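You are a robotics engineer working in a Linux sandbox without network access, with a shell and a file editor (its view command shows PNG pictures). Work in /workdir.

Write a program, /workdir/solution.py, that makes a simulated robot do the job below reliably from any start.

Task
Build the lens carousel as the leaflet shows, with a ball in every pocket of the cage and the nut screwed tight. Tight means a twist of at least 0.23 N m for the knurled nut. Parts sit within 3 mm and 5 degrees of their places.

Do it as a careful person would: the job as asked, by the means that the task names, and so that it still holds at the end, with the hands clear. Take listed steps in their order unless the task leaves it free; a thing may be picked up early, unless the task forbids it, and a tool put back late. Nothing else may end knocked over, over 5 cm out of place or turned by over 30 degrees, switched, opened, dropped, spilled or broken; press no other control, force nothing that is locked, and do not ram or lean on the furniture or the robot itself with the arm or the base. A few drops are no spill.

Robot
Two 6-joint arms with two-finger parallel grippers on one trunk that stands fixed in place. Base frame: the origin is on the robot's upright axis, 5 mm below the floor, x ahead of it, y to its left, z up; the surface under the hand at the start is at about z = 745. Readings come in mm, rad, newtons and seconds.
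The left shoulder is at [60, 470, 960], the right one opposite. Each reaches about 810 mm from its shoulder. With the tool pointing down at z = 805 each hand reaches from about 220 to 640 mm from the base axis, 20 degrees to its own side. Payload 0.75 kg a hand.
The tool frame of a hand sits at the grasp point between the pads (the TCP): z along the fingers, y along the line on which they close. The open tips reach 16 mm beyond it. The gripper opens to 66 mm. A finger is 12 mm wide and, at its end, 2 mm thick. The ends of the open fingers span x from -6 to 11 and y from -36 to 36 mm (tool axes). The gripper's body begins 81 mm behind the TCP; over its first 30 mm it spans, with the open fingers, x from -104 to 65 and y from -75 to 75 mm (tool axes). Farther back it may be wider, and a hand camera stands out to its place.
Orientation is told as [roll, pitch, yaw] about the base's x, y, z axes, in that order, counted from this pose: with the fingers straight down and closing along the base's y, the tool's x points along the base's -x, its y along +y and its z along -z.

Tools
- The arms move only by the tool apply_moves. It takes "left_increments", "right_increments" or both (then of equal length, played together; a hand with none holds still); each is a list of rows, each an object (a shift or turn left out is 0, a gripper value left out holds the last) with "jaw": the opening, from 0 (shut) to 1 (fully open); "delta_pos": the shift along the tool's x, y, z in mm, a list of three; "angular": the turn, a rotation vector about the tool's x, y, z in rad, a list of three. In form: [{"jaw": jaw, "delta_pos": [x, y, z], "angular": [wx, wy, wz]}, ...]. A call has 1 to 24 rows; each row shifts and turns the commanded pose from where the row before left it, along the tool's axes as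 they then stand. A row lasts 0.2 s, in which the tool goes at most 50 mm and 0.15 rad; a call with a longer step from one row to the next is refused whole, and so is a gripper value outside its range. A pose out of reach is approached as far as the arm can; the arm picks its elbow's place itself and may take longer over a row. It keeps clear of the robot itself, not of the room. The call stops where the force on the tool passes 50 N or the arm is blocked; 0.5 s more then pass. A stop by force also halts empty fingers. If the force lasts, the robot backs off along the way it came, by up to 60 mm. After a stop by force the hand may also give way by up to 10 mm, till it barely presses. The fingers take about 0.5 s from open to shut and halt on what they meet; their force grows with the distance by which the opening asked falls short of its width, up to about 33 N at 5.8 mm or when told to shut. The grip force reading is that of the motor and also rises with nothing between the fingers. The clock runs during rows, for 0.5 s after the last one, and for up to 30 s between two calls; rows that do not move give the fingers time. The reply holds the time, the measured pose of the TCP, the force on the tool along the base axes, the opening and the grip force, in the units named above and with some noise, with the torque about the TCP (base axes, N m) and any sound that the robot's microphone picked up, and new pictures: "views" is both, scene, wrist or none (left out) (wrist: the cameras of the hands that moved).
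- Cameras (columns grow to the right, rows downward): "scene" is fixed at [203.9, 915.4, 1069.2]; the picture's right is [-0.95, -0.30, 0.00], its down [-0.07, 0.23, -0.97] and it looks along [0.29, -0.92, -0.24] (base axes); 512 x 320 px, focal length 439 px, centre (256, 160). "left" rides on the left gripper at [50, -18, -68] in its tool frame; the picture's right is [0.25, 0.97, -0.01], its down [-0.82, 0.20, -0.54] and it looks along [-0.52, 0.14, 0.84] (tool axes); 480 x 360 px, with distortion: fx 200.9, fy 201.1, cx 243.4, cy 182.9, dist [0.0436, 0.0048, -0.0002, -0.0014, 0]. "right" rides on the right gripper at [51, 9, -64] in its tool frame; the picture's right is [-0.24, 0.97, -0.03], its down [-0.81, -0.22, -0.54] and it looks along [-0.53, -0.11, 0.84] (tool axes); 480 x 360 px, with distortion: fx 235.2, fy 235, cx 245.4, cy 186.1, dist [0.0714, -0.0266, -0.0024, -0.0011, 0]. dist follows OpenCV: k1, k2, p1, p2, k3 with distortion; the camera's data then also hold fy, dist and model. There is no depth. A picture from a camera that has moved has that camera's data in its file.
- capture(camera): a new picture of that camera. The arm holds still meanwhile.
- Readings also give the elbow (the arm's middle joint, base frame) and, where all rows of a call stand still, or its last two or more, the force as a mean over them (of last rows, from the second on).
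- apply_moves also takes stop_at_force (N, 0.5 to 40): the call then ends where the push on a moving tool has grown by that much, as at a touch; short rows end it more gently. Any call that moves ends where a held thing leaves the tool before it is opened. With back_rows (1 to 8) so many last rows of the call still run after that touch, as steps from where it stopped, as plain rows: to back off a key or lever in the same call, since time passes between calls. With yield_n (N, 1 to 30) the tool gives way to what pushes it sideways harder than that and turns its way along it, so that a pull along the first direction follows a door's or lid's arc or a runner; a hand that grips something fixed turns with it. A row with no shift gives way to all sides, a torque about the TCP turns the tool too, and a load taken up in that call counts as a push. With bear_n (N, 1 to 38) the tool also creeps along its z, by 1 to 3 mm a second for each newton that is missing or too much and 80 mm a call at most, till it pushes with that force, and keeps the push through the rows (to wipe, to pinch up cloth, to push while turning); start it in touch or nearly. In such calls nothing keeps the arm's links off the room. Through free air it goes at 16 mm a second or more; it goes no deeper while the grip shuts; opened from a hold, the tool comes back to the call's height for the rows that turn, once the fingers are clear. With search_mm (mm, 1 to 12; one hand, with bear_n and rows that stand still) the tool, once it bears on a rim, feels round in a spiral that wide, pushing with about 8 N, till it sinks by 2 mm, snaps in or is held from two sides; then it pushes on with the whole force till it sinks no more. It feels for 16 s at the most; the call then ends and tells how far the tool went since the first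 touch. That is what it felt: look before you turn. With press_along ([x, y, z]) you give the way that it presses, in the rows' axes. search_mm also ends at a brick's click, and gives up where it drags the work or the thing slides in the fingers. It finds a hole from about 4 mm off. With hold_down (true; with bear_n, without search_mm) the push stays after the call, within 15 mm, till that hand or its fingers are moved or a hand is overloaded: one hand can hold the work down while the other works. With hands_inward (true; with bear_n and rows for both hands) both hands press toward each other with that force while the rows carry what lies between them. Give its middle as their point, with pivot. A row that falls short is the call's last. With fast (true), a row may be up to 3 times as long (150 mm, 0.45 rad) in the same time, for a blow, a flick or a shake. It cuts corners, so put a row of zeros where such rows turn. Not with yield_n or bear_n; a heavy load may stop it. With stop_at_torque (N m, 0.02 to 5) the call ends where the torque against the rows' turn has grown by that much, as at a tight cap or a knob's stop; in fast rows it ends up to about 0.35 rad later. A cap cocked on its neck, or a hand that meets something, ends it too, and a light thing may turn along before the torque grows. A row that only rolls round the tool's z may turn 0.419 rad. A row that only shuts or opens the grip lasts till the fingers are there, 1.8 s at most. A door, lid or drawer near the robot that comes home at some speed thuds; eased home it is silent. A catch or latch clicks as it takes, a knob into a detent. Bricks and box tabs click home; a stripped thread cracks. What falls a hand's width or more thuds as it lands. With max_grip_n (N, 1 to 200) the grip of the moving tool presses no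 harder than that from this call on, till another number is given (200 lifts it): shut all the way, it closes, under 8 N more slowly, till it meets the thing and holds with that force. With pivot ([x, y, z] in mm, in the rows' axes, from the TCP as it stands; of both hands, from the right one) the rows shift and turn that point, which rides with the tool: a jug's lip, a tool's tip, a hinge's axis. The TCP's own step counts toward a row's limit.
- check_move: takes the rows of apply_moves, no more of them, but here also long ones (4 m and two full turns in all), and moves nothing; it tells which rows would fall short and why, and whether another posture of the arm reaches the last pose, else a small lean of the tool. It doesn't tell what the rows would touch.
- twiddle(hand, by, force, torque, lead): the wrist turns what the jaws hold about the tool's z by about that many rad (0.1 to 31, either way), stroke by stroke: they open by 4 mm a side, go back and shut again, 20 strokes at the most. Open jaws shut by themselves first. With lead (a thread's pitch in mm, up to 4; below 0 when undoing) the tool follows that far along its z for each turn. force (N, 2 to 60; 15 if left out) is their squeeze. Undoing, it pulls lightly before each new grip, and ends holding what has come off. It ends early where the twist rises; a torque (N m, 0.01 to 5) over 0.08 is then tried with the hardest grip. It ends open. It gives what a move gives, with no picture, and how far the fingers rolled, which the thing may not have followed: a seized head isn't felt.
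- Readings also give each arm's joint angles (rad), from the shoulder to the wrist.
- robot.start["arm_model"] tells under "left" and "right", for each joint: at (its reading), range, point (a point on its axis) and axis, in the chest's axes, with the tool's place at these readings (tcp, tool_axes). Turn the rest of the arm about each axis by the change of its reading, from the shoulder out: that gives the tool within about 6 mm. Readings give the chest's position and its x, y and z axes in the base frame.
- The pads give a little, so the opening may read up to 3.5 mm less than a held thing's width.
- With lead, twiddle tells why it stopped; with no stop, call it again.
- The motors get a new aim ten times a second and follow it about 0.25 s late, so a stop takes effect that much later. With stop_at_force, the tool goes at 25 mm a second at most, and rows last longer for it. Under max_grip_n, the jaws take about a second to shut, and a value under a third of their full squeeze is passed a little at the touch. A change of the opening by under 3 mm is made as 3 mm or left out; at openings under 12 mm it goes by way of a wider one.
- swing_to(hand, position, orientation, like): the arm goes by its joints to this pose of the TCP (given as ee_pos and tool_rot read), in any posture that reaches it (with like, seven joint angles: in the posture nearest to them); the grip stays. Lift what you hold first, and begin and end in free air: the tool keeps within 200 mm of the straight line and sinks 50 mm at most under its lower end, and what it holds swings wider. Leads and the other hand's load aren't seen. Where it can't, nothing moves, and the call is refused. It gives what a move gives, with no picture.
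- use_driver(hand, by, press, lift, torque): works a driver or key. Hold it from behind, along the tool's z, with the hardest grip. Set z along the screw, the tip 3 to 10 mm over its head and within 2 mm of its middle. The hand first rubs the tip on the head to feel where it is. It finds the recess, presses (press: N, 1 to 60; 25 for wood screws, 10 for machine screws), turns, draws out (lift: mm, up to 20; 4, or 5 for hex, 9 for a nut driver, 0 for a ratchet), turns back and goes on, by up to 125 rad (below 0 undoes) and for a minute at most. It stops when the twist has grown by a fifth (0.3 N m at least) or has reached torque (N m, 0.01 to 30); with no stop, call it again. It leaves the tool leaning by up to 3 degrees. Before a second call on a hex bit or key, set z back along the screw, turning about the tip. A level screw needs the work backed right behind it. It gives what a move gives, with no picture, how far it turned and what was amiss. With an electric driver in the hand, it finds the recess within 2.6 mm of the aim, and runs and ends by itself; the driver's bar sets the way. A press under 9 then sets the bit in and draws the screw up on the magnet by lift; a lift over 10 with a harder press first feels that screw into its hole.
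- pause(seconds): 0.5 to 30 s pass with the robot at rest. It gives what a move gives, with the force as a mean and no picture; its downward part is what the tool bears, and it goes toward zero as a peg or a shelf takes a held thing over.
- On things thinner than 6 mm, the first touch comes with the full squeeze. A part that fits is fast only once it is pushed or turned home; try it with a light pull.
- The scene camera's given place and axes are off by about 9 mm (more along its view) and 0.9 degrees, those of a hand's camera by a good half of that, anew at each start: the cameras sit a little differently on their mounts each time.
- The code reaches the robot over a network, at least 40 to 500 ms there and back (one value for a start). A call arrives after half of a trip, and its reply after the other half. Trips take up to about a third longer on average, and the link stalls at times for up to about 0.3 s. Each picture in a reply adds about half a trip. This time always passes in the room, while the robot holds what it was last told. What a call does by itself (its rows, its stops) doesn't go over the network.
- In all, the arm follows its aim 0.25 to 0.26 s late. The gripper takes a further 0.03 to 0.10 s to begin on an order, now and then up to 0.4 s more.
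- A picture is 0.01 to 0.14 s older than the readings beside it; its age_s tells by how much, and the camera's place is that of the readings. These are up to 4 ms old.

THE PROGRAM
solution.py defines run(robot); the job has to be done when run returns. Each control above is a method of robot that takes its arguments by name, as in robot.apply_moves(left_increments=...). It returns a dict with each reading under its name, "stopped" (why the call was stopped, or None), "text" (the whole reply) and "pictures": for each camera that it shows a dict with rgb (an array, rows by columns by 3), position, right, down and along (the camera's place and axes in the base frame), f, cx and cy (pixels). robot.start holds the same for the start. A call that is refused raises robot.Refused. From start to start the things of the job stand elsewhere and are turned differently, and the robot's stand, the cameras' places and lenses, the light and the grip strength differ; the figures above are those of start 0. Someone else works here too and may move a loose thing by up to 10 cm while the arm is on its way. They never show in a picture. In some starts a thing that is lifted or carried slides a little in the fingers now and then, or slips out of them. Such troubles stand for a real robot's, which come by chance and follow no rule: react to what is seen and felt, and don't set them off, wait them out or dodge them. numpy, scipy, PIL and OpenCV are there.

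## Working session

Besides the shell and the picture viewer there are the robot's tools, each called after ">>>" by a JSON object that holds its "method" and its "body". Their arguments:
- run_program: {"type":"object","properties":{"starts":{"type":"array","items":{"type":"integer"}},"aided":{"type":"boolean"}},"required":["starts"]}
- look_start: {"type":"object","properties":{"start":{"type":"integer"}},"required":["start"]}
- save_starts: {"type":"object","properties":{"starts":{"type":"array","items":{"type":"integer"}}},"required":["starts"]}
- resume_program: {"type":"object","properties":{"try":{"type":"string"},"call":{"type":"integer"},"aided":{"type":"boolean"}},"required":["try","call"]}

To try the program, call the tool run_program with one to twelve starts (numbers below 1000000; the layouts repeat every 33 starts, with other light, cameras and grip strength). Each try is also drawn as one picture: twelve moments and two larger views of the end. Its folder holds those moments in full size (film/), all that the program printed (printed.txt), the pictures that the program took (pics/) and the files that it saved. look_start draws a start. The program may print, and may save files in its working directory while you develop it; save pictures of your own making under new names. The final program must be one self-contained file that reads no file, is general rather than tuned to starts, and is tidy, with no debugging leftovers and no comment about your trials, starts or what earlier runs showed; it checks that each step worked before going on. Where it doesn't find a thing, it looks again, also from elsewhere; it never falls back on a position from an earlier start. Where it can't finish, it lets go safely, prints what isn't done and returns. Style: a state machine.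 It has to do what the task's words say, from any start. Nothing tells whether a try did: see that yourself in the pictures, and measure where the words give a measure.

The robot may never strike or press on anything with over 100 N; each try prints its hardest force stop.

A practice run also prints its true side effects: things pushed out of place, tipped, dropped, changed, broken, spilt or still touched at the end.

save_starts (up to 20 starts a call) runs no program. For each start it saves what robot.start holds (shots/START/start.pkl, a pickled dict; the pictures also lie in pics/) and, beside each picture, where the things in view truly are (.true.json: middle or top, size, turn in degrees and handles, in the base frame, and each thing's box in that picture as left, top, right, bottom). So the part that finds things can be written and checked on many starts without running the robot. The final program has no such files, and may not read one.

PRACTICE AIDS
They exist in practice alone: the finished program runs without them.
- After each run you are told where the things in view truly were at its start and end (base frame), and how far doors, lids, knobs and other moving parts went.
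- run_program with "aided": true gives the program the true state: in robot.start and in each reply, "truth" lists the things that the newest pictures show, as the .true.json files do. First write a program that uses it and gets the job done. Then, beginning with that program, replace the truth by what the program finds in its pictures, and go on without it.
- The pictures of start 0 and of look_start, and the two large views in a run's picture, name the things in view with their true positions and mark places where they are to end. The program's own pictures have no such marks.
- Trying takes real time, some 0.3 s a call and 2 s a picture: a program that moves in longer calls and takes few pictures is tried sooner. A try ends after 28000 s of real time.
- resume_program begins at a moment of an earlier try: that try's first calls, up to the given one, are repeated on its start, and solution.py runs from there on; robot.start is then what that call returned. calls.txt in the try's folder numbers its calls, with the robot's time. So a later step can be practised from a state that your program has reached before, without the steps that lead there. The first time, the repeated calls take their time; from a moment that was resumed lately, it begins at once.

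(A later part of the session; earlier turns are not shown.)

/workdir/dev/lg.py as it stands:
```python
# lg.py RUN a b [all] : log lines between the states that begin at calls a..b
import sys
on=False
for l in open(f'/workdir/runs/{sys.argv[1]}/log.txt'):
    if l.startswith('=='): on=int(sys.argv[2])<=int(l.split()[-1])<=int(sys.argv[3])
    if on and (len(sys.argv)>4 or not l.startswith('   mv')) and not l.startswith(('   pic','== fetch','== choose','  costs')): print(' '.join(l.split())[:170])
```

```bash
cd /workdir && cat src/e_hand.py
```

```text
# ---------------------------------------------------------------- hands

@dataclass(frozen=True)
class Grip:
    """How a part is held, at nominal size."""
    width: float  # of what is between the pads
    height: float  # of the fingertips' lowest corner over the part's foot
    room: float  # how much wider the jaws open to take it
    aside: float = 0.0  # how far from its axis it is taken


GRIPS = {BASE: Grip(8, 34, 22), RACE: Grip(22.5, 1, 18, 44.7), BUSH: Grip(16, 22, 16), CAGE: Grip(28, 5.5, 16),
         BALL: Grip(16, 4.2, 9), DISC: Grip(28, 3.5, 16), PLATTER: Grip(45, 13.5, 16), WASHER: Grip(28, -2.5, 13),
         NUT: Grip(32, 4, 12)}
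HEAVY = (RACE, DISC, PLATTER)
LEANS = 0.08 * np.r_[0:11, -2:-9:-2]


def hold_pose(part, heading, lean, side=1):
    """The hand's pose when it holds the part."""
    grip = GRIPS[part.kind]
    slant = turn(np.cross(UP, part.axes[:, 2]))
    offset = part.size * np.array([0, side * grip.aside, grip.height]) + [7 * np.sin(lean), 0, 5.6 * abs(np.sin(lean))]
    return part.foot + slant @ turn(heading * UP) @ offset, slant @ attitude(heading, lean)


def jaw_opening(part):
    return GRIPS[part.kind].width * part.size + GRIPS[part.kind].room


class Hand:
    """An arm with its camera and its load, moving among the things of the scene."""

    def __init__(self, robot, side):
        self.arm = Arm(robot, side)
        self.camera = Camera(self.arm)
        self.scene = None
        self.load = None  # the part that is held, placed in the fingertips' frame
        self.source = None  # that part as it lay, and the hand's axes when it took it
        self.lifting_reach = 535.0  # of the wrist; beyond it the shoulder may be too weak for a wide part

    def carried(self, pose=None):
        tip, axes = pose or self.arm.pose()
        return replace(self.load, foot=tip + axes @ self.load.foot, axes=axes @ self.load.axes)

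    def note_load(self, part):
        tip, axes = self.arm.pose()
        self.load = replace(part, foot=(part.foot - tip) @ axes, axes=axes.T @ part.axes)

    def clearance(self, obstacles, pose, opening, loaded=True):
        """How far the fingers, the gripper's body, the camera and the load stay from the obstacles."""
        tip, axes = pose
        points = (obstacles - tip) @ axes
        x, y, depth = points[:, 0], abs(points[:, 1]), -points[:, 2]
        fingers = [-depth, depth - 95, x - np.minimum(5.6 + 0.3 * depth, 24), -x - np.minimum(4 + 0.5 * depth, 35),
                   y - opening / 2 - np.minimum(2.2 + 0.45 * depth, 27.5), opening / 2 + 0.09 * depth - y]
        body = [92 - depth, abs(x) - 38, y - 75]
        handle = [112 - depth, x, -135 - x, y - 45]
        gaps = [np.max(box, 0).min() for box in (fingers, body, handle)]
        gaps.append(np.linalg.norm(points - (self.camera.place - TIP), axis=1).min() - 16)
        gaps.append(tip[2] + ((HULL[HULL[:, 2] < -50] - TIP) @ axes[2]).min() - self.scene.table - 20)
        if self.load and loaded:
            gaps.append(self.carried(pose).distance(obstacles).min())
        return min(gaps)

    def stance(self, part, leans, sides=(1,), lift=30.0, stack=True, drawbacks=None):
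        """The best way for this hand to hold a part where it is: cost, heading, lean and side."""
        obstacles = self.scene.obstacles(part, stack)
        obstacles = obstacles[np.argsort(flat(obstacles - part.foot) - obstacles[:, 2])[:1200]]
        outward = bearing(part.foot - self.arm.shoulder)
        best = np.inf, outward, leans[0], sides[0]
        for lean, side, swing in lattice(leans, sides, sorted(np.linspace(-2.6, 2.6, 27), key=abs)):
            cost = lean ** 2 + 0.02 * swing ** 2 + 0.1 * (abs(swing) > 1.7)
            if cost >= best[0]:
                continue
            tip, axes = pose = hold_pose(part, outward + swing, lean, side)
            if self.arm.reaches(tip + lift * UP, axes) and self.arm.reaches(tip, axes):
                cost += 0.02 * max(0, 6 - self.clearance(obstacles, pose, jaw_opening(part), False)) ** 2
                if part.kind in HEAVY:
                    cost += 0.0004 * max(0, flat(self.arm.wrist(*pose)) - self.lifting_reach) ** 2
                best = min(best, (cost + (drawbacks(pose) if drawbacks else 0), outward + swing, lean, side))
        return best

    def travel(self, tip, axes, step=45.0):
        """Up, over and down, at the lowest height at which hand and load clear everything."""
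        arm, obstacles = self.arm, self.scene.obstacles()
        start, start_axes = arm.pose()
        floor = self.scene.table + (42 if BUSH in self.scene.stack else 68)
        floor += start[2] - self.carried().foot[2] if self.load else 0
        for height in np.arange(max(min(start[2], tip[2]), floor), self.scene.table + 330, 12):
            first, last = (arm.within_reach(at_height(point, max(height, point[2])), turned)
                           for point, turned in ((start, start_axes), (tip, axes)))
            path = arm.path(arm.solve(*first), last, 18)
            if path and all(arm.crowding(q) < 3 and self.clearance(obstacles, arm.pose(q), arm.opening) > 13
                            for q in path):
                break
        else:
            raise Trouble(f"the {arm.side} hand finds no clear way")
        if first[0][2] > start[2] + 3:
            arm.move(*first, step=min(step, 18) if self.load else step)
        arm.move(*last, step=step)
        if last[0][2] > tip[2] + 3:
            arm.move(*arm.within_reach(tip, axes), step=25)

    def park(self):
        """Out of the other hand's way, facing the base."""
        tip = np.array([280, 500 * self.arm.sign, self.scene.table + 230])
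        axes = attitude(bearing(self.scene.base.foot - tip))
        if np.linalg.norm(self.arm.tip - tip) > 40 or np.linalg.norm(self.arm.pose()[1] - axes) > 0.5:
            self.travel(tip, axes)
            self.arm.set_jaw(FULL_OPENING)

    def study(self, point, distance, swing=0.0):
        """Two close views of a place, from as steeply above as the arm allows."""
        arm, obstacles, views = self.arm, self.scene.obstacles(), []
        heading = bearing(point - arm.shoulder) + swing
        axes = attitude(heading, np.arcsin(np.clip((flat(point - arm.shoulder) - WRIST_REACH - 40) / 300, 0, 0.7)))
        side = np.sign((arm.tip - point) @ axes[:, 1] + 1e-6)
        if arm.tip[2] < self.scene.table + 95 and self.clearance(obstacles, arm.pose(), FULL_OPENING) < 8:
            self.rise(100)
        arm.set_jaw(FULL_OPENING)
        for aside in (30 * side, -30 * side):
            tip = point + axes @ ([0.45 * distance, aside, -distance] - (self.camera.place - TIP) * [1, 0, 1])
            while self.clearance(obstacles, arm.within_reach(tip, axes), arm.opening) < 14:
                tip += 4 * (UP - direction(heading))
            self.travel(*arm.within_reach(tip, axes))
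            views.append(self.camera.look())
        return views

    def study_stack(self):
        return self.study(self.scene.base.world(30 * UP), 165)

    def rise(self, height):
        """Straight up to this height over the table."""
        tip, axes = self.arm.tip, self.arm.goal[1]
        if tip[2] < self.scene.table + height:
            self.arm.move(*self.arm.within_reach(at_height(tip, self.scene.table + height), axes), step=15)

    def drawbacks(self, part, views, swing):
        """A cost for poses: what shows under the fingertips, and after a failed try, keeping to the old heading."""
        top = TopView(views, part.foot - 80, part.foot + 80, 0.8)
        edges = np.hypot(*top.plane(part.foot[2] + 5)[1]) * (not part.kind.wide)
        reach = jaw_opening(part) / 2 + np.arange(-1, 6.0)
        soles = lattice(np.arange(-7, 9.0), np.r_[-reach, reach], [0])
        favoured = direction(bearing(part.foot - self.arm.shoulder) + 2 * swing)
        return lambda pose: (0.5 * sample(edges, top.pixels(pose[0] + soles @ pose[1].T)).mean()
                             + abs(swing) * (favoured @ pose[1][:, 1]) ** 2)

    def close_on(self, part, tip, axes):
        """Lowers the open fingers round a part and shuts them."""
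        arm = self.arm
        above = np.clip(part.foot[2] + part.size * part.kind.height - hold_pose(part, 0, 0)[0][2], 0, 25) + 5
        arm.set_jaw(jaw_opening(part))
        self.travel(tip + (above + 12) * UP, axes)
        arm.settle(tip + above * UP)
        if arm.descend(tip) > 4.5:
            raise Trouble(f"the fingers do not get down beside the {part.kind.name}")
        arm.set_jaw(0)
        log('  grip', part.kind.name, arm.opening - GRIPS[part.kind].width * part.size, 'e', arm.tip - tip)  #D

    def holds(self, part):
        return -5.5 < self.arm.opening - GRIPS[part.kind].width * part.size < 2

    def check_grip(self, part):
        if not self.holds(part):
            raise Trouble(f"the {part.kind.name} is not in the fingers")

    def pick(self, part, tip, axes):
        self.close_on(part, tip, axes)
        self.check_grip(part)
        self.note_load(part)
        self.load.foot[1] = (part.foot - tip) @ axes[:, 1]  # the jaws have centred it
        self.source = part, axes
        self.scene.loose.remove(part)
        self.arm.move(*self.arm.within_reach(tip + 30 * UP, axes), step=10)
        self.check_load()

    def check_load(self):
        """Measures how the load sits in the fingers; returns the view."""
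        self.check_grip(self.load)
        view, guess = self.camera.look(), self.carried()

        def near(start):
            return fit(start, [view], shift=2, rise=1.5, tilt=0.05 * (guess.kind is not BALL),
                       reaches=(12, 8, 5, 3, 2, 1.5) if guess.kind.wide else (6, 4, 2, 1.5))

        part = near(guess)
        if part.score < 0.35 and guess.kind is not BALL:
            slides = lattice(np.arange(-7, 7.1, 0.7), [0], np.arange(-3, 6.1, 1.5)) @ self.arm.pose()[1].T
            part = max(part, near(snap(guess, [view], slides)), key=lambda part: part.score)
        log('  load', part.kind.name, (part.foot - guess.foot) @ self.arm.pose()[1], 'at', (part.foot - self.arm.tip) @ self.arm.pose()[1], 'tilt', np.degrees(part.tilt), 'score', part.score, part.foot, truth(part.kind.name)[:1])  #D
        if part.score > 0.25:
            self.note_load(part)
        return view

    def pose_for(self, foot, axes=None):
        """The pose that brings the load's foot to a place; a tilted load is set upright."""
        if axes is None:
            axes = self.arm.goal[1]
        elif self.load.kind is not BALL:
            axes = turn(np.cross(axes @ self.load.axes[:, 2], UP)) @ axes
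        return foot - axes @ self.load.foot, axes

    def let_go(self, wider=7.0):
        """Opens the jaws a little and draws the hand up."""
        self.load = None
        self.arm.set_jaw(self.arm.opening + wider + 2)
        self.rise(100)

    def put_back(self):
        """Sets the load down where it was taken."""
        arm, (part, axes) = self.arm, self.source
        if flat(self.carried().foot - part.foot) > 40:
            self.travel(*self.pose_for(part.foot + 30 * UP, axes), step=20)
            arm.settle(self.pose_for(part.foot + 10 * UP)[0])
        arm.move(*self.pose_for(part.foot, axes), step=6, learn=0, press=2)
        self.scene.loose.append(self.carried())
        self.let_go()

    def feel_past(self, gate, spacing, steps=24):
        """Lowers the load past a rim; if it lands on it, slides it round in a spiral till it sinks."""
        turns = np.sqrt(np.arange(steps))
        press = flat(gate - self.arm.shoulder) / 55
        self.arm.move(*self.pose_for(gate - 6 * UP), step=5, learn=0)
        for offset in 0.55 * spacing * turns[:, None] * direction(3.6 * turns):
            self.check_grip(self.load)
            if self.carried().foot[2] < gate[2] - 3:
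                log('  past', self.load.kind.name, round((flat(offset) / 0.55 / spacing) ** 2), (self.carried().foot - gate) @ turn(bearing(-self.arm.goal[1][:, 0]) * UP), truth(self.load.kind.name), truth('base'))  #D
                return True
            self.arm.move(*self.pose_for(gate + offset), step=6, learn=SIDEWAYS_ONLY / 2, press=press)
        return False

    def lower(self, height):
        """Lowers the load along the spindle, to the given height or till it is held up."""
        while True:
            foot = self.carried().foot
            level = max(height, foot[2] - 14)
            self.arm.move(*self.pose_for(at_height(foot, level)), step=7, learn=SIDEWAYS_ONLY)
            if level == height or self.carried().foot[2] > level + 4.5:
                return
```

```bash
cd /workdir && cat src/d_scene.py
```

```text
# ---------------------------------------------------------------- the table

# The order of assembly, and the height of each part's foot over the table once it is seated.
SEATS = {RACE: 16.0, BUSH: 22.0, CAGE: 22.0, BALL: 20.5, DISC: 36.5, PLATTER: 39.0, WASHER: 65.5, NUT: 68.5}
TABLE_AREA = (170, -620), (800, 740)
PERCHES = np.array([0, 9, 16])  # heights at which things lie: the table, a board, rails or a peg
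SPARKLE_LIMIT = 0.43  # between an empty pocket and a filled one
MOST_TRIES = 3  # at one place, between two surveys


def leaflet_points(spots, table):
    """Points all over the leaflet, from the spots of its print that were seen above the table."""
    spots = spots[(spots[:, 2] > table + 55) & (spots[:, 2] < table + 300) & (flat(spots) < 1000)]
    if len(spots) < 30:
        return spots
    corners = spots[np.random.default_rng(0).integers(len(spots), size=(200, 3))]
    faces = np.cross(corners[:, 1] - corners[:, 0], corners[:, 2] - corners[:, 0]) + 1e-9
    faces /= np.linalg.norm(faces, axis=1, keepdims=True)
    inside = abs(spots @ faces.T - (corners[:, 0] * faces).sum(1)) < 4
    best = inside.sum(0).argmax()
    spots, sideways = spots[inside[:, best]], direction(bearing(faces[best]) + np.pi / 2)
    uphill, middle = np.cross(faces[best], sideways), spots.mean(0)
    if abs(uphill[2]) < 0.3:
        return spots
    extent = (spots - middle) @ sideways
    grid = lattice(np.arange(extent.min() - 50, extent.max() + 50, 12), np.arange(0, 280, 12) + table - middle[2])
    return middle + grid @ [sideways, uphill / uphill[2]]


class Scene:
    """Where things are: the base, the parts stacked on it, the loose parts and the leaflet."""

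    def __init__(self, top, spots):
        guesses = top.candidates(BASE, np.arange(720, 770, 8), np.arange(0.9, 1.11, 0.02), 3)
        bases = [base for base in (confirm(guess, top.views, grow=0.03) for guess in guesses) if plausible(base)]
        if not bases:
            raise Trouble("the base is not to be seen")
        self.base = max(bases, key=lambda base: base.score)
        self.size, self.top = self.base.size, top
        self.leaflet = leaflet_points(spots, self.table)
        self.outline = self.table_outline()
        top.planes.clear()
        self.stack, self.loose = [], []
        self.tried = []  # the parts that a hand has gone for since the last survey
        self.room = None
        self.cage_axes, self.filled = np.eye(3), np.zeros(POCKETS, bool)
        self.sparkle_limits = np.full(POCKETS, SPARKLE_LIMIT)

    @property
    def table(self):
        return self.base.foot[2]

    @property
    def missing(self):
        return [kind for kind in SEATS if kind not in self.stack]

    def seat(self, kind, height=None):
        """The part as it sits on the base, or with its foot at the given height on the spindle."""
        foot = self.base.world((SEATS[kind] if height is None else height) * UP)
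        return Part(kind, foot, self.size, self.cage_axes if kind is CAGE else np.eye(3))

    def ball_seats(self):
        cage = self.seat(CAGE)
        return [self.seat(BALL).moved(at_height(middle - cage.foot, 0)) for middle in cage.world(cage.pockets())]

    def built(self):
        balls = [ball for ball, filled in zip(self.ball_seats(), self.filled) if filled]
        return [self.base] + [self.seat(kind) for kind in self.stack if kind is not BALL] + balls

    def obstacles(self, without=None, stack=True):
        parts = self.built() * stack + [part for part in self.loose if part is not without]
        return np.vstack([self.leaflet, self.base.foot - 20 * UP] + [part.surface() for part in parts])

    def measure_stack(self, views, others=(), upright=3.0, guess=None):
        """Fits the base with all that is seated on it; it is sought farther off where it fits badly."""
        layers = [(BASE, 0)] + [(kind, SEATS[kind]) for kind in self.stack if kind is not BALL]
        whole = Kind("stack", tuple((*tube[:2], tube[2] + z, tube[3] + z) for kind, z in layers for tube in kind.tubes),
                     tuple((radius, height + z) for kind, z in layers for radius, height in kind.rims))
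        others = [*others, *(part for part in self.built() if part.kind is BALL)]
        stack = Part(whole, self.base.foot if guess is None else at_height(guess, self.table), self.size)
        views = best_views(stack, views)

        def near(start):
            start = snap(start, views, shifts_within(6, upright, 1.5), others)
            return fit(start, views, others, rise=upright / 3, reaches=(3, 2, 1.5))

        found = near(stack)
        if found.score < 0.55:
            found = max(found, near(snap(stack, views, shifts_within(120, 0, 2.5))), key=lambda part: part.score)
        log('  stack', found.foot, 'moved', found.foot - self.base.foot, found.score, truth('base'))  #D
        return found

    def locate_stack(self, views, others=(), upright=3.0, guess=None, beyond=0.0):
        """Notes where the base stands, if it has moved beyond so much; False if it is not seen."""
        found = self.measure_stack(views, others, upright, guess)
        if found.score > 0.38 and flat(found.foot - self.base.foot) >= beyond:
            self.base = replace(self.base, foot=found.foot)
        return found.score > 0.38

    def seated(self, kind, views):
        """The part as it is seen in its seat, or None; the nut may be anywhere on the thread."""
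        seat = self.seat(kind, 72 if kind is NUT else None)
        sideways, upright = {RACE: (2.6, 5.0), NUT: (5.0, 11.0)}.get(kind, (4.0, 4.5))
        part = snap(seat, views, shifts_within(1.5, upright, 0.75), self.built())
        if kind is CAGE:
            part = turned_to_pockets(part, views)
        part = fit(part, views, self.built(), 1, 1, 0.03 * kind.wide, reaches=(2, 1.5))
        miss = part.foot - seat.foot
        log('  seat?', kind.name, miss, np.degrees(part.tilt), part.score, colour_match(part, views, self.built()), truth(kind.name))  #D
        looks_right = part.score + 0.2 * colour_match(part, views, self.built()) > 0.58
        return part if looks_right and np.hypot(flat(miss) / sideways, (miss[2] - 0.8) / upright) < 1 else None

    def find_stack(self, top):
        """Looks for the base, with all that is on it, all over the table."""
        self.top = top
        kind = PLATTER if PLATTER in self.stack else replace(BASE, rims=BASE.rims[:1] * 2, colours=((72, 15, WOOD),))
        guesses = top.candidates(kind, [self.table + self.size * SEATS.get(kind, 0)], [self.size], 3)
        return any(self.locate_stack(top.views, guess=guess.foot) for guess in [self.base] + guesses)

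    def read_cage(self, views, others=()):
        """Measures how the seated cage is turned; its pockets keep their numbers."""
        cage = turned_to_pockets(self.seat(CAGE), views)
        self.cage_axes = fit(cage, views, [*others, self.seat(BUSH)], 0.5, 0.5, reaches=(3, 2)).axes

    def doubtful_pocket(self, views):
        """A pocket that does not look as filled or as empty as it is believed to be, with its sparkle, or None."""
        self.read_cage(views)
        seen = np.array([sparkle(ball, views, [self.base, self.seat(BUSH)], float(filled))
                         for ball, filled in zip(self.ball_seats(), self.filled)])
        log('  pockets', ' '.join(f'{int(100 * v)}{"*" * any(flat(np.array(t[:2]) - truth("cage")[0][:2] - (b.foot - self.base.foot)[:2]) < 7 for t in truth("l ball") if truth("cage"))}' for v, b in zip(seen, self.ball_seats())))  #D
        doubts = np.flatnonzero((seen > self.sparkle_limits) != self.filled)
        return (doubts[0], seen[doubts[0]]) if len(doubts) else None

    def note_pocket(self, index, seen, filled):
        """Takes over what was felt in a pocket that looked so; the same look raises no doubt again."""
        self.filled[index] = filled
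        self.sparkle_limits[index] = min(SPARKLE_LIMIT, 0.7 * seen) if filled else max(SPARKLE_LIMIT, 1.3 * seen)

    def find(self, kind, top, perches=PERCHES):
        """Loose parts of a kind that show in a top view, the surest first."""
        wanted = POCKETS - self.filled.sum() if kind is BALL else 1
        known = self.built() + [part for part in self.loose if part.kind is not BALL or kind is BALL]
        guesses = top.candidates(kind, self.table + self.size * perches, [self.size], 200)
        found = []
        for guess in [guess for guess in guesses if self.may_lie(guess, known)][:400 // kind.radius]:
            part = confirm(guess, top.views, self.near(guess))
            if plausible(part, 0.6 if kind is BALL else 0.85) and self.may_lie(part, known):
                found.append(part)
        found.sort(key=lambda part: -part.score)
        return [part for rank, part in enumerate(found) if self.may_lie(part, found[:rank])][:wanted]

    def may_lie(self, part, others):
        """Whether a part is in the open on the table, neither in nor under another, and not tried in vain."""
        column = part.world(np.arange(min(part.kind.height, 6), 40, 3)[:, None] * UP)
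        return (self.on_table(part.foot) > -5 and not self.screened(part.foot) and self.tries(part) < MOST_TRIES
                and all(other.distance(column).min() > 0 for other in others) and not self.pocketed(part))

    def pocketed(self, part):
        seats = self.ball_seats() if part.kind is BALL and CAGE in self.stack else []
        return any(flat(part.foot - seat.foot) < 14 for seat in seats)

    def find_near(self, kind, views, spot):
        """Loose parts of a kind in close views of a spot, also on top of the wide parts there."""
        found = self.find(kind, TopView(views, spot - 85 - kind.radius, spot + 85 + kind.radius, 1.1))
        for shelf in self.built() + self.loose:
            if not found and shelf.kind.wide and flat(shelf.foot - spot) < 90:
                tops = (shelf.foot[2] - self.table) / self.size + np.array(shelf.kind.tubes)[:2, 3]
                found = [part for part in self.find(kind, TopView(views, shelf.foot - 110, shelf.foot + 110, 1.1), tops)
                         if shelf.distance(part.foot) < 3 + kind.radius / 3 and plausible(part)]
        return found

    def near(self, part):
        others = [other for other in self.built() + self.loose if other is not part]
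        return [other for other in others if flat(other.foot - part.foot) < 130]

    def tries(self, part):
        return sum(other.kind is part.kind and flat(other.foot - part.foot) < 11 for other in self.tried)

    def screened(self, point):
        """Whether the point lies under or behind the leaflet, where only its print can look like a part."""
        way = point - np.arange(0, 150, 10)[:, None] * direction(bearing(point))
        return (flat(self.leaflet[self.leaflet[:, 2] > self.table + 30, None] - way) < 9).any()

    def find_loose(self, top):
        """Looks for all parts that are still needed; one that does not show is taken to lie where it did."""
        before, self.loose, self.tried = self.loose, [], []
        for kind in sorted(self.missing, key=lambda kind: -kind.radius):
            self.loose += self.find(kind, top) or [part for part in before if part.kind is kind]
            log('  found', kind.name, [(p.foot.round().astype(int).tolist(), round(p.score, 2)) for p in self.loose if p.kind is kind])  #D
        self.room = self.free_room()
        top.planes.clear()

    def ground(self):
        """How the top view's tones differ from those of the table round the base, its edges and its coverage."""
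        tones, edges, seen = self.top.plane(self.table + 2)
        return tones - np.median(sample(tones, self.top.pixels(self.base.world(circle(100, 0)[0]))), 0), edges, seen

    def table_outline(self):
        change, _, seen = self.ground()
        alike = (abs(change) < [0.7, 0.1, 0.2]).all(2) & seen
        alike = cv2.morphologyEx(alike, cv2.MORPH_OPEN, np.ones((17, 17)))
        return (cv2.convexHull(np.argwhere(alike)) * self.top.cell + self.top.low).astype(np.float32)

    def on_table(self, point):
        """How far inside the table's edge the point lies."""
        return cv2.pointPolygonTest(self.outline, (float(point[0]), float(point[1])), True)

    def free_room(self):
        """A map of how far each spot of the bare table is from its edge and from all but the base."""
        change, edges, seen = self.ground()
        grid = np.moveaxis(np.indices(seen.shape), 0, -1) * self.top.cell + self.top.low
        distance = flat(grid - self.base.foot[:2]) / self.size
        bare = (change @ [0, 1, 0.6] < 0.2) & (seen > 0) & ((np.hypot(*edges) < 0.6) | (distance < 135))
        bare = cv2.morphologyEx(bare.astype(np.uint8), cv2.MORPH_CLOSE, np.ones((2, 2))) | (distance < BASE.radius + 12)
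        for part in self.loose:
            bare &= flat(grid - part.foot[:2]) > part.kind.radius * self.size
        return self.top.cell * cv2.distanceTransform(np.pad(bare, 1), cv2.DIST_L2, 5)[1:-1, 1:-1]
```

```bash
cd /workdir && python dev/lg.py 027_start84 370 600 | cut -c1-260 | head -120
```

```text
== inspect left ball 674.2 374
stack [437.4 56.4 749.1] moved [ 1.2 0.1 -0. ] 0.76 [(434, 58, 748, 0, -48)]
pockets 80* 97* 11 12 113* 114* 99* 92* 95*
== take left ball 681.3 379
close ball [252.3 356.3 745.5] d [ 1.7 -1.4 -2.6] 0.0 0.22 lead 0.24 [(390, 63, 768, 2, 110)]
== take left ball 689.4 383
close ball [497.7 189.8 743.5] d [ 1.7 0.1 -4.1] 0.0 0.21 lead 0.23 [(499, 124, 756, 106, -135)]
== search left ball 697.0 387
search [327.6 268.1 758.1] [([270.0, 269.0, 751.0], 0.21)] [(590, 329, 756, 158, 145), (477, 68, 776, 8, 9), (499, 124, 756, 106, -135)]
== take left ball 704.0 391
close ball [270. 269. 750.] d [-0.1 -0.3 -0.8] 0.0 0.14 lead 0.21 [(390, 63, 768, 2, 110)]
== search left ball 710.4 395
search [217.6 268.1 758.1] [([271.0, 269.0, 751.0], 0.27), ([251.0, 356.0, 749.0], 0.24)] [(590, 329, 756, 158, 145), (477, 68, 776, 8, 9), (499, 124, 756, 106, -135)]
== take left ball 716.5 399
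close ball [272.6 269.4 746. ] d [ 1.6 0.4 -5. ] 0.0 0.15 lead 0.27 [(390, 63, 768, 2, 110)]
== take left ball 725.7 404
close ball [252.3 357.9 746.6] d [ 1.7 1.6 -2.3] 0.0 0.25 lead 0.24 [(390, 63, 768, 2, 110)]
== search left ball 731.7 408
search [437.6 268.1 758.1] [] [(590, 329, 756, 158, 145), (477, 68, 776, 8, 9), (499, 124, 756, 106, -135)]
== search left ball 738.4 412
search [327.6 128.1 758.1] [] [(590, 329, 756, 158, 145), (477, 68, 776, 8, 9), (499, 124, 756, 106, -135)]
== search left ball 746.2 416
search [327.6 408.1 758.1] [([252.0, 355.0, 744.0], 0.21), ([260.0, 314.0, 750.0], 0.16)] [(590, 329, 756, 158, 145), (477, 68, 776, 8, 9), (499, 124, 756, 106, -135)]
== take left ball 753.9 420
close ball [262.1 312.2 745.4] d [ 1.8 -1.6 -4.4] 0.0 0.13 lead 0.16 [(390, 63, 768, 2, 110)]
== take left ball 760.8 424
close ball [249.5 356.6 750.1] d [-2.8 1.2 5.9] 0.0 0.22 lead 0.21 [(390, 63, 768, 2, 110)]
== search left ball 767.2 428
search [217.6 128.1 758.1] [([280.0, 225.0, 752.0], 0.2), ([290.0, 181.0, 751.0], 0.2)] [(590, 329, 756, 158, 145), (477, 68, 776, 8, 9), (499, 124, 756, 106, -135)]
== take left ball 773.7 432
close ball [292.1 180.7 746.4] d [ 1.9 -0.4 -5.1] 0.0 0.06 lead 0.2 [(390, 63, 768, 2, 110)]
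== take left ball 781.7 437
close ball [281.4 224.8 747.3] d [ 1.7 0.2 -4.6] 0.0 0.2 lead 0.2 [(390, 63, 768, 2, 110)]
== search left ball 788.2 441
search [217.6 408.1 758.1] [([260.0, 314.0, 753.0], 0.25)] [(590, 329, 756, 158, 145), (477, 68, 776, 8, 9), (499, 124, 756, 106, -135)]
== take left ball 795.0 445
close ball [260.1 312.8 749.9] d [ 0.3 -1.4 -3.1] 0.0 0.17 lead 0.25 [(390, 63, 768, 2, 110)]
== search left ball 802.5 449
search [437.6 128.1 758.1] [([393.0, 166.0, 748.0], 0.27), ([506.0, 122.0, 741.0], 0.24)] [(590, 329, 756, 158, 145), (477, 68, 776, 8, 9), (499, 124, 756, 106, -135)]
== take left ball 809.4 453
close ball [394.4 165.9 745. ] d [ 1.8 0.2 -2.6] 0.0 0.19 lead 0.27 [(461, 93, 776, 161, 106)]
== take left ball 815.7 457
close ball [503.2 122.8 744.4] d [-3.1 0.9 3.3] 0.0 0.39 lead 0.24 [(499, 124, 756, 106, -135)]
plan 0.4 [ 73.5 -16. 100. ]
grip ball -1.39 e [-0.8 -0. -1. ]
load ball [-0.2 -0.3 0.5] at [-2.5 -0.3 4.1] tilt 0.85 score 0.37 [502.2 123.8 769. ] [(398, 33, 776, 36, -152)]
== drop_in left ball 837.5 470
load ball [-0.7 -0.1 -0.2] at [-3.2 -0.4 3.9] tilt 9.26 score 0.38 [434.9 96.6 803.4] [(398, 33, 776, 36, -152)]
stack [437.4 57.3 749.1] moved [-0. 0.9 -0. ] 0.9 [(434, 58, 748, 0, -48)]
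== inspect left ball 852.8 479
stack [437.6 56.2 749.1] moved [ 0.2 -1.1 -0. ] 0.74 [(434, 58, 748, 0, -48)]
pockets 88* 138* 105* 14 109* 120* 108* 80* 109*
== search left ball 860.0 484
search [347.1 252. 758.1] [([280.0, 225.0, 750.0], 0.2)] [(590, 329, 756, 158, 145), (477, 68, 776, 8, 9), (431, 102, 776, 110, 69)]
== take left ball 867.1 488
close ball [281.4 224.4 747.3] d [ 1.5 -0.4 -2.5] 0.0 0.11 lead 0.2 [(431, 102, 776, 110, 69)]
== search left ball 874.4 492
search [237.1 252. 758.1] [([271.0, 269.0, 750.0], 0.31)] [(590, 329, 756, 158, 145), (477, 68, 776, 8, 9), (431, 102, 776, 110, 69)]
== take left ball 882.3 497
close ball [272.3 267.2 744.6] d [ 1.7 -1.9 -5.7] 0.0 0.08 lead 0.31 [(431, 102, 776, 110, 69)]
== search left ball 889.1 501
search [457.1 252. 758.1] [] [(590, 329, 756, 158, 145), (477, 68, 776, 8, 9), (431, 102, 776, 110, 69)]
== search left ball 895.7 505
search [347.1 112. 758.1] [([340.0, 154.0, 750.0], 0.23)] [(590, 329, 756, 158, 145), (477, 68, 776, 8, 9), (431, 102, 776, 110, 69)]
== take left ball 903.3 509
close ball [342.1 153.9 745.8] d [ 1.7 0. -4.6] 0.0 0.13 lead 0.23 [(431, 102, 776, 110, 69)]
== search left ball 909.5 513
search [347.1 392. 758.1] [] [(590, 329, 756, 158, 145), (477, 68, 776, 8, 9), (431, 102, 776, 110, 69)]
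== search left ball 916.0 517
search [237.1 112. 758.1] [([289.0, 181.0, 752.0], 0.19)] [(590, 329, 756, 158, 145), (477, 68, 776, 8, 9), (431, 102, 776, 110, 69)]
== take left ball 923.4 521
close ball [292.4 181.2 745.4] d [ 3. 0.4 -7. ] 0.0 0.24 lead 0.19 [(390, 62, 776, 5, 110)]
== search left ball 932.1 526
search [237.1 392. 758.1] [([261.0, 314.0, 751.0], 0.25)] [(590, 329, 756, 158, 145), (477, 68, 776, 8, 9), (431, 102, 776, 110, 69)]
== take left ball 939.1 530
close ball [261. 311.8 745.8] d [ 0.1 -1.8 -4.9] 0.0 0.12 lead 0.25 [(431, 102, 776, 110, 69)]
== search left ball 946.8 534
search [457.1 112. 758.1] [([444.0, 178.0, 748.0], 0.24)] [(590, 329, 756, 158, 145), (477, 68, 776, 8, 9), (431, 102, 776, 110, 69)]
== take left ball 954.1 538
close ball [445.6 177.8 745. ] d [ 1.7 0.2 -3.2] 0.0 0.18 lead 0.24 [(431, 102, 776, 110, 69)]
== search left ball 960.3 542
search [457.1 392. 758.1] [] [(590, 329, 756, 158, 145), (477, 68, 776, 8, 9), (431, 102, 776, 110, 69)]
== search left ball 966.4 546
search [567.1 252. 758.1] [([496.0, 189.0, 744.0], 0.19)] [(590, 329, 756, 158, 145), (477, 68, 776, 8, 9), (431, 102, 776, 110, 69)]
== take left ball 973.8 550
close ball [497.7 190.8 743.7] d [ 1.7 1.6 -0.5] 0.0 0.32 lead 0.19 [(460, 94, 776, 153, 102)]
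plan 0.08 [ 43.2 0. 100. ]
!! TROUBLE the fingers do not get down beside the ball
== recover left ball 992.0 562
== inspect left ball 995.7 564
stack [437.6 56.3 749. ] moved [ 0. 0.1 -0.1] 0.74 [(434, 58, 748, 0, -48)]
pockets 96* 120* 108* 11 104* 113* 111* 78* 96*
== take left ball 1004.1 569
close ball [499.3 187.8 743.5] d [ 1.6 -3. -0.2] 0.0 0.2 lead 0.32 [(460, 94, 776, 153, 102)]
== search left ball 1010.8 573
search [497.7 190.8 758. ] [([447.0, 179.0, 749.0], 0.2)] [(590, 329, 756, 158, 145), (477, 68, 776, 8, 9), (431, 102, 776, 110, 69)]
== take left ball 1017.0 577
close ball [447.3 177.7 745.4] d [ 0.3 -1.2 -3.5] 0.0 0.3 lead 0.2 [(431, 102, 776, 110, 69)]
plan 0.07 [ 35.3 0. 100. ]
!! TROUBLE the fingers do not get down beside the ball
== recover left ball 1035.6 589
== inspect left ball 1039.4 591
stack [437.5 56.4 749.1] moved [-0.1 0.1 0.1] 0.76 [(434, 58, 748, 0, -48)]
pockets 86* 112* 112* 14 113* 122* 95* 92* 88*
== take left ball 1047.6 596
close ball [449.3 174.4 744.7] d [ 2. -3.3 -0.7] 0.0 0.15 lead 0.3 [(431, 102, 776, 110, 69)]
== search left ball 1054.2 600
search [447.3 177.7 758.1] [([466.0, 254.0, 747.0], 0.22)] [(590, 329, 756, 158, 145), (477, 68, 776, 8, 9), (431, 102, 776, 110, 69)]
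```

```bash
cd /workdir && ls runs/027_start84 | head; ls runs/027_start84/film | head -20; grep -n "found" runs/027_start84/log.txt | cut -c1-600; grep -n "SURVEY\|== survey" runs/027_start84/log.txt
```

```text
calls.txt
film
film.png
log.pkl
log.txt
pics
printed.txt
solution.py
00_0s.png
01_53s.png
02_133s.png
03_232s.png
04_360s.png
05_553s.png
06_800s.png
07_986s.png
08_1217s.png
09_1580s.png
10_1951s.png
11_2320s.png
25:  found platter [([400, 305, 755], 0.73)]
26:  found cage [([576, -321, 754], 0.75)]
27:  found race [([551, -188, 761], 0.72)]
28:  found disc [([416, -217, 753], 0.72)]
29:  found nut [([393, -355, 752], 0.77)]
30:  found washer [([482, -379, 759], 0.64)]
31:  found bush []
32:  found ball [([291, 379, 755], 0.59), ([304, 338, 756], 0.56), ([282, 226, 759], 0.55), ([338, 176, 754], 0.54), ([236, 377, 748], 0.5), ([413, 207, 755], 0.44), ([359, 142, 756], 0.36), ([251, 358, 748], 0.24), ([496, 190, 748], 0.23)]
904:  found platter [([405, 302, 755], 0.73)]
905:  found disc [([417, -217, 750], 0.72)]
906:  found nut [([391, -355, 753], 0.78)]
907:  found washer [([479, -378, 760], 0.66)]
908:  found ball [([255, 354, 748], 0.32)]
1281:  found platter [([407, 303, 755], 0.62)]
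1282:  found disc [([415, -217, 753], 0.69)]
1283:  found nut [([391, -355, 752], 0.8)]
1284:  found washer [([479, -378, 761], 0.58)]
1285:  found ball [([285, 225, 750], 0.26)]
1:== survey right None 0.0 1
882:== survey left ball 1303.7 728
1259:== survey left ball 1937.2 1043
```

```bash
cd /workdir && cat src/c_parts.py
```

```text
# ---------------------------------------------------------------- parts

@dataclass(frozen=True)
class Kind:
    """A round part at nominal size."""
    name: str
    tubes: tuple  # coaxial bodies: outer radius, inner radius, bottom, top
    rims: tuple  # circles that show as edges: radius, height; the first two are the plainest
    colours: tuple = ()  # circles of known colour: radius, height, colour

    @property
    def radius(self):
        return self.tubes[0][0]

    @property
    def height(self):
        return self.tubes[-1][3]

    @property
    def wide(self):
        return self.radius > 50


# Lowest and highest brightness (against the picture's median), redness and yellowness.
WOOD = ((-1.2, 0.25, 0.25), (1.2, 1.0, 1.5))
STEEL = ((-1.5, -0.13, -0.2), (1.5, 0.15, 0.22))
WHITE = ((0.0, -0.12, -0.15), (2.0, 0.17, 0.27))
BLACK = ((-2.5, -0.12, -0.17), (-0.35, 0.13, 0.2))
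BRASS = ((-1.2, 0.0, 0.85), (1.4, 0.5, 2.5))
BRONZE = ((-1.2, 0.26, 0.38), (1.2, 0.8, 1.2))
MIRRORING_BRONZE = ((-1.2, 0.1, 0.2), (1.2, 0.8, 1.2))

BASE = Kind("base", ((85, 0, 0, 15), (32.7, 0, 15, 22), (4, 0, 22, 83.5)),
            ((85, 15), (32, 22.2), (85, 0), (32.7, 15), (3.2, 83.5)), ((60, 15, WOOD), (22, 22, STEEL)))
RACE = Kind("race", ((56, 33.5, 0, 6),),
            ((56, 6), (33.5, 6), (56, 0), (33.5, 0)), ((38, 6, STEEL), (52, 6, STEEL)))
BUSH = Kind("bush", ((8, 4.5, 0, 43.5),),
            ((8, 42), (4.5, 43.5), (8, 0)), ((8, 22, MIRRORING_BRONZE), (6.2, 43.5, BRONZE)))
CAGE = Kind("cage", ((58, 8.5, 0, 4.5), (14, 8.5, 4.5, 13)),
            ((58, 4.5), (8.5, 13), (58, 0), (14, 13)), ((27, 4.5, WHITE),))
BALL = Kind("ball", ((8, 0, 2, 14),),
            ((8, 8), (5.7, 12)), ((3.5, 14, STEEL),))
DISC = Kind("disc", ((56, 8.5, 0, 2), (14, 8.5, 2, 11.5)),
            ((56, 2), (8.5, 11.5), (56, 0), (14, 11.5)), ((24, 2, STEEL), (45, 2, STEEL)))
PLATTER = Kind("platter", ((85, 8.5, 0, 11.5), (22.5, 8.5, 11.5, 25.5)),
               ((85, 11.5), (8.5, 25.5), (85, 0), (22, 25.5)), ((55, 11.5, WOOD), (15, 25.5, WOOD)))
WASHER = Kind("washer", ((14, 4.8, 0, 3),),
              ((14, 3), (4.8, 3), (14, 0), (4.8, 0)), ((9.5, 3, BRASS),))
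NUT = Kind("nut", ((16, 4, 0, 15.8),),
           ((16, 15.8), (4, 15.8), (16, 0)), ((10, 15.8, BLACK),))
POCKETS, POCKET_CIRCLE, POCKET_RADIUS = 9, 45.0, 8.7


def circle(radius, height):
    """Points round a horizontal circle, and its tangents."""
    angles = np.linspace(0, 2 * np.pi, int(18 + 0.8 * radius), endpoint=False)
    return radius * direction(angles) + height * UP, direction(angles + np.pi / 2)


@lru_cache(maxsize=None)
def skin(kind):
    rings = []
    for outer, inner, bottom, top in kind.tubes:
        rings += [circle(radius, top)[0] for radius in np.arange(outer, inner, -9.0)]
        rings += [circle(outer, height)[0][::2] for height in np.arange(bottom, top - 3, 7.0)]
    return np.vstack(rings)


def ball_outline(eye):
    """A polished ball's silhouette and the horizon that it mirrors."""
    middle = BALL.radius * UP
    sight = (eye - middle) / np.linalg.norm(eye - middle)
    across = np.linalg.svd(sight[None])[2][[1, 2, 0]]
    points, tangents = circle(BALL.radius, 0)
    horizon = sight + points / BALL.radius - 0.08 * UP
    horizon *= BALL.radius / np.linalg.norm(horizon, axis=1, keepdims=True)
    onward = np.roll(horizon, -1, 0) - np.roll(horizon, 1, 0)
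    return np.vstack([points @ across, horizon]) + middle, np.vstack([tangents @ across, onward])


def likeness(tones, colour):
    """1 for tones within the colour's range, falling to 0 outside it."""
    outside = (tones - np.clip(tones, *colour)) / [0.3, 0.1, 0.15]
    return np.exp(-(outside ** 2).sum(-1))


@dataclass(eq=False)
class Part:
    """A part somewhere in the room; its foot is the middle of its underside."""
    kind: Kind
    foot: np.ndarray
    size: float
    axes: np.ndarray = field(default_factory=lambda: np.eye(3))
    score: float = 0.0

    @property
    def tilt(self):
        return np.arccos(np.clip(self.axes[2, 2], -1, 1))

    def world(self, points):
        return self.foot + self.size * points @ self.axes.T

    def local(self, points):
        return (points - self.foot) @ self.axes / self.size

    def changed(self, x):
        """Shifted (mm), turned (hundredths of a rad) and grown (percent)."""
        return replace(self, foot=self.foot + x[:3], axes=turn(x[3:6] / 100) @ self.axes,
                       size=self.size * (1 + x[6] / 100))

    def moved(self, shift):
        return replace(self, foot=self.foot + shift)

    def tipped(self, slant):
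        """Leaning by this turn from the upright, with the middle of its top where it is."""
        axes = turn(slant)
        return replace(self, foot=self.foot + self.size * self.kind.height * (self.axes - axes)[:, 2], axes=axes)

    def surface(self):
        """Points all over the part."""
        return self.world(skin(self.kind))

    def distance(self, points):
        """About how far the points are from the part, its holes counted as solid."""
        points = self.local(points)
        return self.size * np.min([np.max([flat(points) - radius, bottom - points[..., 2], points[..., 2] - top], 0)
                                   for radius, _, bottom, top in self.kind.tubes], 0)

    def pockets(self):
        """Middles of the cage's pockets at its upper face, in its own frame."""
        return POCKET_CIRCLE * direction(np.arange(POCKETS) * 2 * np.pi / POCKETS) + CAGE.tubes[0][3] * UP

    def outline(self, eye):
        """Edge points and their tangents as seen from the eye, in the part's own frame."""
        eye = self.local(eye)
        if self.kind is BALL:
            return ball_outline(eye)
        curves = [circle(*rim) for rim in self.kind.rims]
        for radius, _, bottom, top in self.kind.tubes:
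            if top - bottom > 20 and flat(eye) > radius:
                heights = np.arange(bottom + 2, top - 2, 2.5)[:, None] * UP
                for angle in bearing(eye) + np.array([-1, 1]) * np.arccos(radius / flat(eye)):
                    curves.append((radius * direction(angle) + heights, np.tile(UP, (len(heights), 1))))
        if self.kind is CAGE:
            points, tangents = circle(POCKET_RADIUS, 0)
            curves += [(points[::2] + middle, tangents[::2]) for middle in self.pockets()]
        return tuple(np.vstack(column) for column in zip(*curves))

    def hides(self, points, eye):
        """Which of the points this part covers from the eye."""
        points = self.local(points)
        sight = self.local(eye) - points
        nearest = -(points[:, :2] * sight[:, :2]).sum(1) / (flat(sight) ** 2 + 1e-9)
        covered = np.zeros(len(points), bool)
        for outer, inner, bottom, top in self.kind.tubes:
            enter, leave = np.sort(np.clip([(z - points[:, 2]) / (sight[:, 2] + 1e-9)
                                            for z in (bottom + 0.1, top - 0.1)], 0, 1), 0)
            radii = [flat(points + t[:, None] * sight) for t in (enter, leave, np.clip(nearest, enter, leave))]
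            covered |= (leave > enter) & (radii[2] < outer - 0.1) & (np.maximum(*radii[:2]) > inner + 0.1)
        return covered

    def visible(self, view, others=()):
        """The outline's points that show in a view: own frame, pixels and picture normals."""
        points, tangents = self.outline(view.eye)
        world = self.world(points)
        pixels = view.pixels(world)
        shown = (sample(view.clear, pixels) > 0) & ((world - view.eye) @ view.axes[:, 2] > 20)
        for part in (*others, self):
            if shown.any() and (part is not self or self.kind is not BALL):
                shown &= ~part.hides(world, view.eye)
        normal = normals(pixels, view.pixels(self.world(points + 0.1 * tangents)))
        return points[shown], pixels[shown], normal[shown]


def edge_agreement(view, pixels, normal, spacing=1.0):
    """Near 1 where the picture has a clear edge across the normal, about 0 on plain or busy ground."""
    along = normal[..., ::-1] * [1, -1]
    across, lengthwise = (((view.tones(pixels + spacing * d) - view.tones(pixels - spacing * d)) ** 2).sum(-1)
                          for d in (normal, along))
    return (across - lengthwise) / (across + lengthwise + 0.01)


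def nearest_edges(view, pixels, normal, reach):
    """The best edge within reach along each normal, and how far to trust it."""
    offsets = np.arange(-reach, reach + 0.01, 0.25)
    normal, along = normal[:, None], (normal[:, ::-1] * [1, -1])[:, None]
    line = pixels[:, None] + normal * offsets[:, None]
    before, after = (np.mean([sample(view.colour, line + side * normal + a * along) for a in (-1, 0, 1)], 0)
                     for side in (-0.7, 0.7))
    rise = np.linalg.norm((after - before) / before.mean(1, keepdims=True) @ TONES.T, axis=2)
    peaks = np.zeros_like(rise)
    peaks[:, 1:-1] = rise[:, 1:-1] * (rise[:, 1:-1] >= np.maximum(rise[:, :-2], rise[:, 2:]))
    best = (peaks * np.exp(-(offsets / reach) ** 2)).argmax(1)
    index = np.arange(len(pixels))
    return line[index, best], np.clip(peaks[index, best] / 0.12, 0, 1) ** 2


def fit(part, views, others=(), shift=5.0, rise=5.0, tilt=0.0, grow=0.0, reaches=(5, 3, 2, 1.5)):
    """Fits a part to the edges in the views; the arguments tell how far off it may be."""
    spread = np.array([shift, shift, rise, 100 * tilt, 100 * tilt, 10 * (part.kind is CAGE), 100 * grow]) + 1e-3
    x = np.zeros(7)
    for reach in reaches:
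        sights = [(view, *part.changed(x).visible(view, others)) for view in views]
        matches = [(view, points, normal, *nearest_edges(view, pixels, normal, reach))
                   for view, points, pixels, normal in sights if len(points) > 5]
        if not matches:
            return replace(part, score=0.0)

        def misses(y):
            trial = part.changed(y)
            return np.concatenate([((view.pixels(trial.world(points)) - edges) * normal).sum(1)
                                   for view, points, normal, edges, _ in matches])

        trust = 0.2 * np.concatenate([match[-1] for match in matches])
        for _ in range(2):
            x = robust_step(misses, x, trust, reach / 3, spread ** -2.0)
    part = part.changed(x)
    agreement = np.concatenate([edge_agreement(view, *part.visible(view, others)[1:]) for view, *_ in matches])
    part.score = agreement.sum() / (len(agreement) + 5)
    return part


def snap(part, views, shifts, others=()):
    """The part moved by that one of the shifts at which its outline agrees best with the views."""
    total = np.zeros(len(shifts))
    for view in views:
        points, _, normal = part.visible(view, others)
        some = slice(None, None, len(points) // 120 + 1)
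        for batch in np.array_split(np.arange(len(shifts)), len(shifts) // 1000 + 1):
            pixels = view.pixels(part.world(points[some]) + shifts[batch, None])
            total[batch] += (edge_agreement(view, pixels, normal[some], 1.5) * sample(view.clear, pixels)).sum(1)
    return part.moved(shifts[(total - 0.01 * np.linalg.norm(shifts, axis=1)).argmax()])


def shifts_within(sideways, upright, step):
    across, up = (step * np.arange(-round(span / step), round(span / step) + 1) for span in (sideways, upright / 1.5))
    return lattice(across, across, 1.5 * up)


def best_views(part, views, count=6):
    """The views that show the most of a part, from near and from above."""
    def merit(view):
        sight = view.eye - part.foot
        return len(part.visible(view)[0]) * sight[2] ** 2 / np.linalg.norm(sight) ** 3

    return sorted(views, key=merit)[-count:]


def colour_match(part, views, others=()):
    """How well the part's least fitting face has its colour, in the better half of the views."""
    matches = []
    for radius, height, colour in part.kind.colours:
        points, values = part.world(circle(radius, height)[0]), []
        for view in views:
            pixels = view.pixels(points)
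            shown = sample(view.clear, pixels) > 0
            for other in (*others, part):
                shown &= ~other.hides(points, view.eye)
            if shown.sum() > 3:
                values.append(likeness(view.tones(pixels[shown]), colour).mean())
        matches.append(np.mean(sorted(values)[len(values) // 2:]) if values else 0.0)
    return min(matches)


def sparkle(ball, views, others, unseen):
    """The fine contrast where a ball would be, about 1 for a ball; the last argument stands in if it is hidden."""
    grid, values = lattice(*[np.linspace(-6, 6, 11)] * 2), []
    for view in views:
        sight = (view.eye - ball.foot) / np.linalg.norm(view.eye - ball.foot)
        points = ball.world(7 * UP) + ball.size * grid @ np.linalg.svd(sight[None])[2][1:]
        pixels = view.pixels(points)
        hidden = any(other.hides(points + 8 * sight, view.eye).any() for other in others)
        if sample(view.clear, pixels).all() and not hidden:
            ripple = cv2.Laplacian(view.tones(pixels)[:, 0].reshape(11, 11), -1).ravel()
            values.append(np.median(abs(ripple[flat(grid) < 4.4])) / view.camera.acuity)
    return np.mean(values) if values else unseen


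def turned_to_pockets(cage, views):
    """The cage turned about its axis so that its pockets lie on those in the views."""
    def agreement(trial):
        return sum(edge_agreement(view, *trial.visible(view)[1:], spacing=2.0).sum() for view in views)

    steps = np.linspace(-np.pi / POCKETS, np.pi / POCKETS, 20, endpoint=False)
    return max((replace(cage, axes=cage.axes @ turn(angle * UP)) for angle in steps), key=agreement)


class TopView:
    """Several views blended on horizontal planes; what lies in a plane shows sharply in it."""

    def __init__(self, views, low, high, cell):
        self.views, self.low, self.cell = views, np.array(low[:2], float), cell
        self.coarse = np.ceil((np.array(high[:2]) - self.low) / (8 * cell)).astype(int)
        self.planes = {}

    def place(self, index, z):
        return at_height(self.low + self.cell * np.array(index), z)

    def pixels(self, points):
        return ((points[..., :2] - self.low) / self.cell)[..., ::-1]

    def plane(self, z):
        """Tones, edge directions (as doubled angles) and coverage at about this height."""
        z = 4 * round(z / 4)
        if z not in self.planes:
            grid = lattice(*(start + self.cell * (8 * np.arange(n) + 3.5) for start, n in zip(self.low, self.coarse)),
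                           [z]).reshape(*self.coarse, 3)
            total, cover = 1e-9, 1e-9
            for view in self.views:
                sight = view.eye - grid
                steep = (sight[..., 2] / np.linalg.norm(sight, axis=2)) ** 8 * (200 / sight[..., 2]) ** 2
                maps = cv2.resize(np.dstack([view.pixels(grid), steep]).astype(np.float32), None, fx=8, fy=8)
                soft = cv2.blur(view.clear.astype(np.float32), (31, 31), borderType=cv2.BORDER_CONSTANT)
                image = np.dstack([view.colour / view.level, np.clip(2 * soft - 1, 0, 1) * view.clear])
                values = sample(image, maps[..., :2])
                weight = values[..., 3:] * maps[..., 2:]
                total, cover = total + weight * values[..., :3], cover + weight
            tones = np.log(total / cover) @ TONES.T
            seen = cv2.erode((cover[..., 0] > 0.003).astype(np.uint8), np.ones((3, 3)))
            gx, gy = (cv2.Sobel(tones, -1, *order, scale=0.25) for order in ((0, 1), (1, 0)))
            xx, yy, xy = (gx * gx).sum(2), (gy * gy).sum(2), (gx * gy).sum(2)
            self.planes[z] = tones, np.array([xx - yy, 2 * xy]) * (seen / (xx + yy + 0.005)), seen
        return self.planes[z]

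    def ring(self, radius):
        """A ring's weights, and the directions that edges along it have."""
        steps = self.cell * np.arange(-int(radius / self.cell) - 2, int(radius / self.cell) + 3)
        offsets = steps[:, None] + 1j * steps
        weights = np.exp(-((abs(offsets) - radius) / self.cell) ** 2)
        doubled = 2 * np.angle(offsets)
        return weights / weights.sum(), np.array([np.cos(doubled), np.sin(doubled)])

    def response(self, kind, z, size):
        """How much each spot looks like the part, standing at height z."""
        shape = 0
        for radius, height in kind.rims[:2]:
            weights, directions = self.ring(radius * size)
            for channel, along in zip(self.plane(z + height * size)[1], directions):
                shape = shape + cv2.filter2D(channel, -1, weights * along) / 2
        radius, height, colour = kind.colours[-1]
        tones, _, seen = self.plane(z + height * size)
        return shape * (0.2 + cv2.filter2D(likeness(tones, colour) * seen, -1, self.ring(radius * size)[0]))

    def candidates(self, kind, levels, sizes, count):
        """The likeliest places for a part, the best first."""
        options = lattice(levels, sizes)
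        best, choice = 0.0, 0
        for index, option in enumerate(options):
            response = self.response(kind, *option)
            best, choice = np.maximum(best, response), np.where(response > best, index, choice)
        window = np.ones((2 * int(min(kind.radius, 30) / self.cell) + 1,) * 2)
        peaks = np.argwhere((best == cv2.dilate(best, window)) & (best > 0.08))
        parts = []
        for i, j in sorted(peaks, key=lambda peak: -best[tuple(peak)])[:count]:
            z, size = options[choice[i, j]]
            parts.append(Part(kind, self.place((i, j), z), size, score=best[i, j]))
        return parts


def match(guess, views, others, sideways, upright, tilt=0.0, grow=0.0):
    """Fits a part near a guess and scores it by its edges and its colour."""
    part = snap(guess, views, shifts_within(sideways, upright, 1.5), others)
    if part.kind is CAGE:
        part = turned_to_pockets(part, views)
    part = fit(part, views, others, rise=upright / 2, tilt=tilt, grow=grow,
               reaches=(8, 5, 3, 2, 1.5) if part.kind.wide else (5, 3, 2, 1.5) if tilt else (3, 2, 1.5))
    colour = colour_match(part, views, others)
    if part.kind is BALL:
        part.score *= colour ** 2 * min(1, sparkle(part, views[-3:], others, 1.0) / 0.8)
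    else:
        part.score *= np.sqrt(colour)
    return part


def confirm(guess, views, others=(), sideways=6.0, upright=6.0, grow=0.0):
    """The best match near a guess; the nut may also lean steeply on the edge of a board."""
    views, kind = best_views(guess, views), guess.kind
    if kind is not NUT:
        return match(guess, views, others, sideways, upright, 0.1 * (kind.wide and kind is not BASE), grow)
    level = match(guess.tipped(np.zeros(3)), views, others, sideways, upright)
    slants = 0.3 * direction(np.arange(8) * np.pi / 4) if 0.2 < level.score < 0.72 else []
    leaning = [match(level.tipped(slant), views, others, 4.5, 4.5, 0.1) for slant in slants]
    return max([level] + [part for part in leaning if part.tilt > 0.12 and part.score > level.score + 0.06],
               key=lambda part: part.score)


def plausible(part, strictness=1.0):
    return part.score > strictness * (0.26 if part.kind is BALL else 0.48)
```

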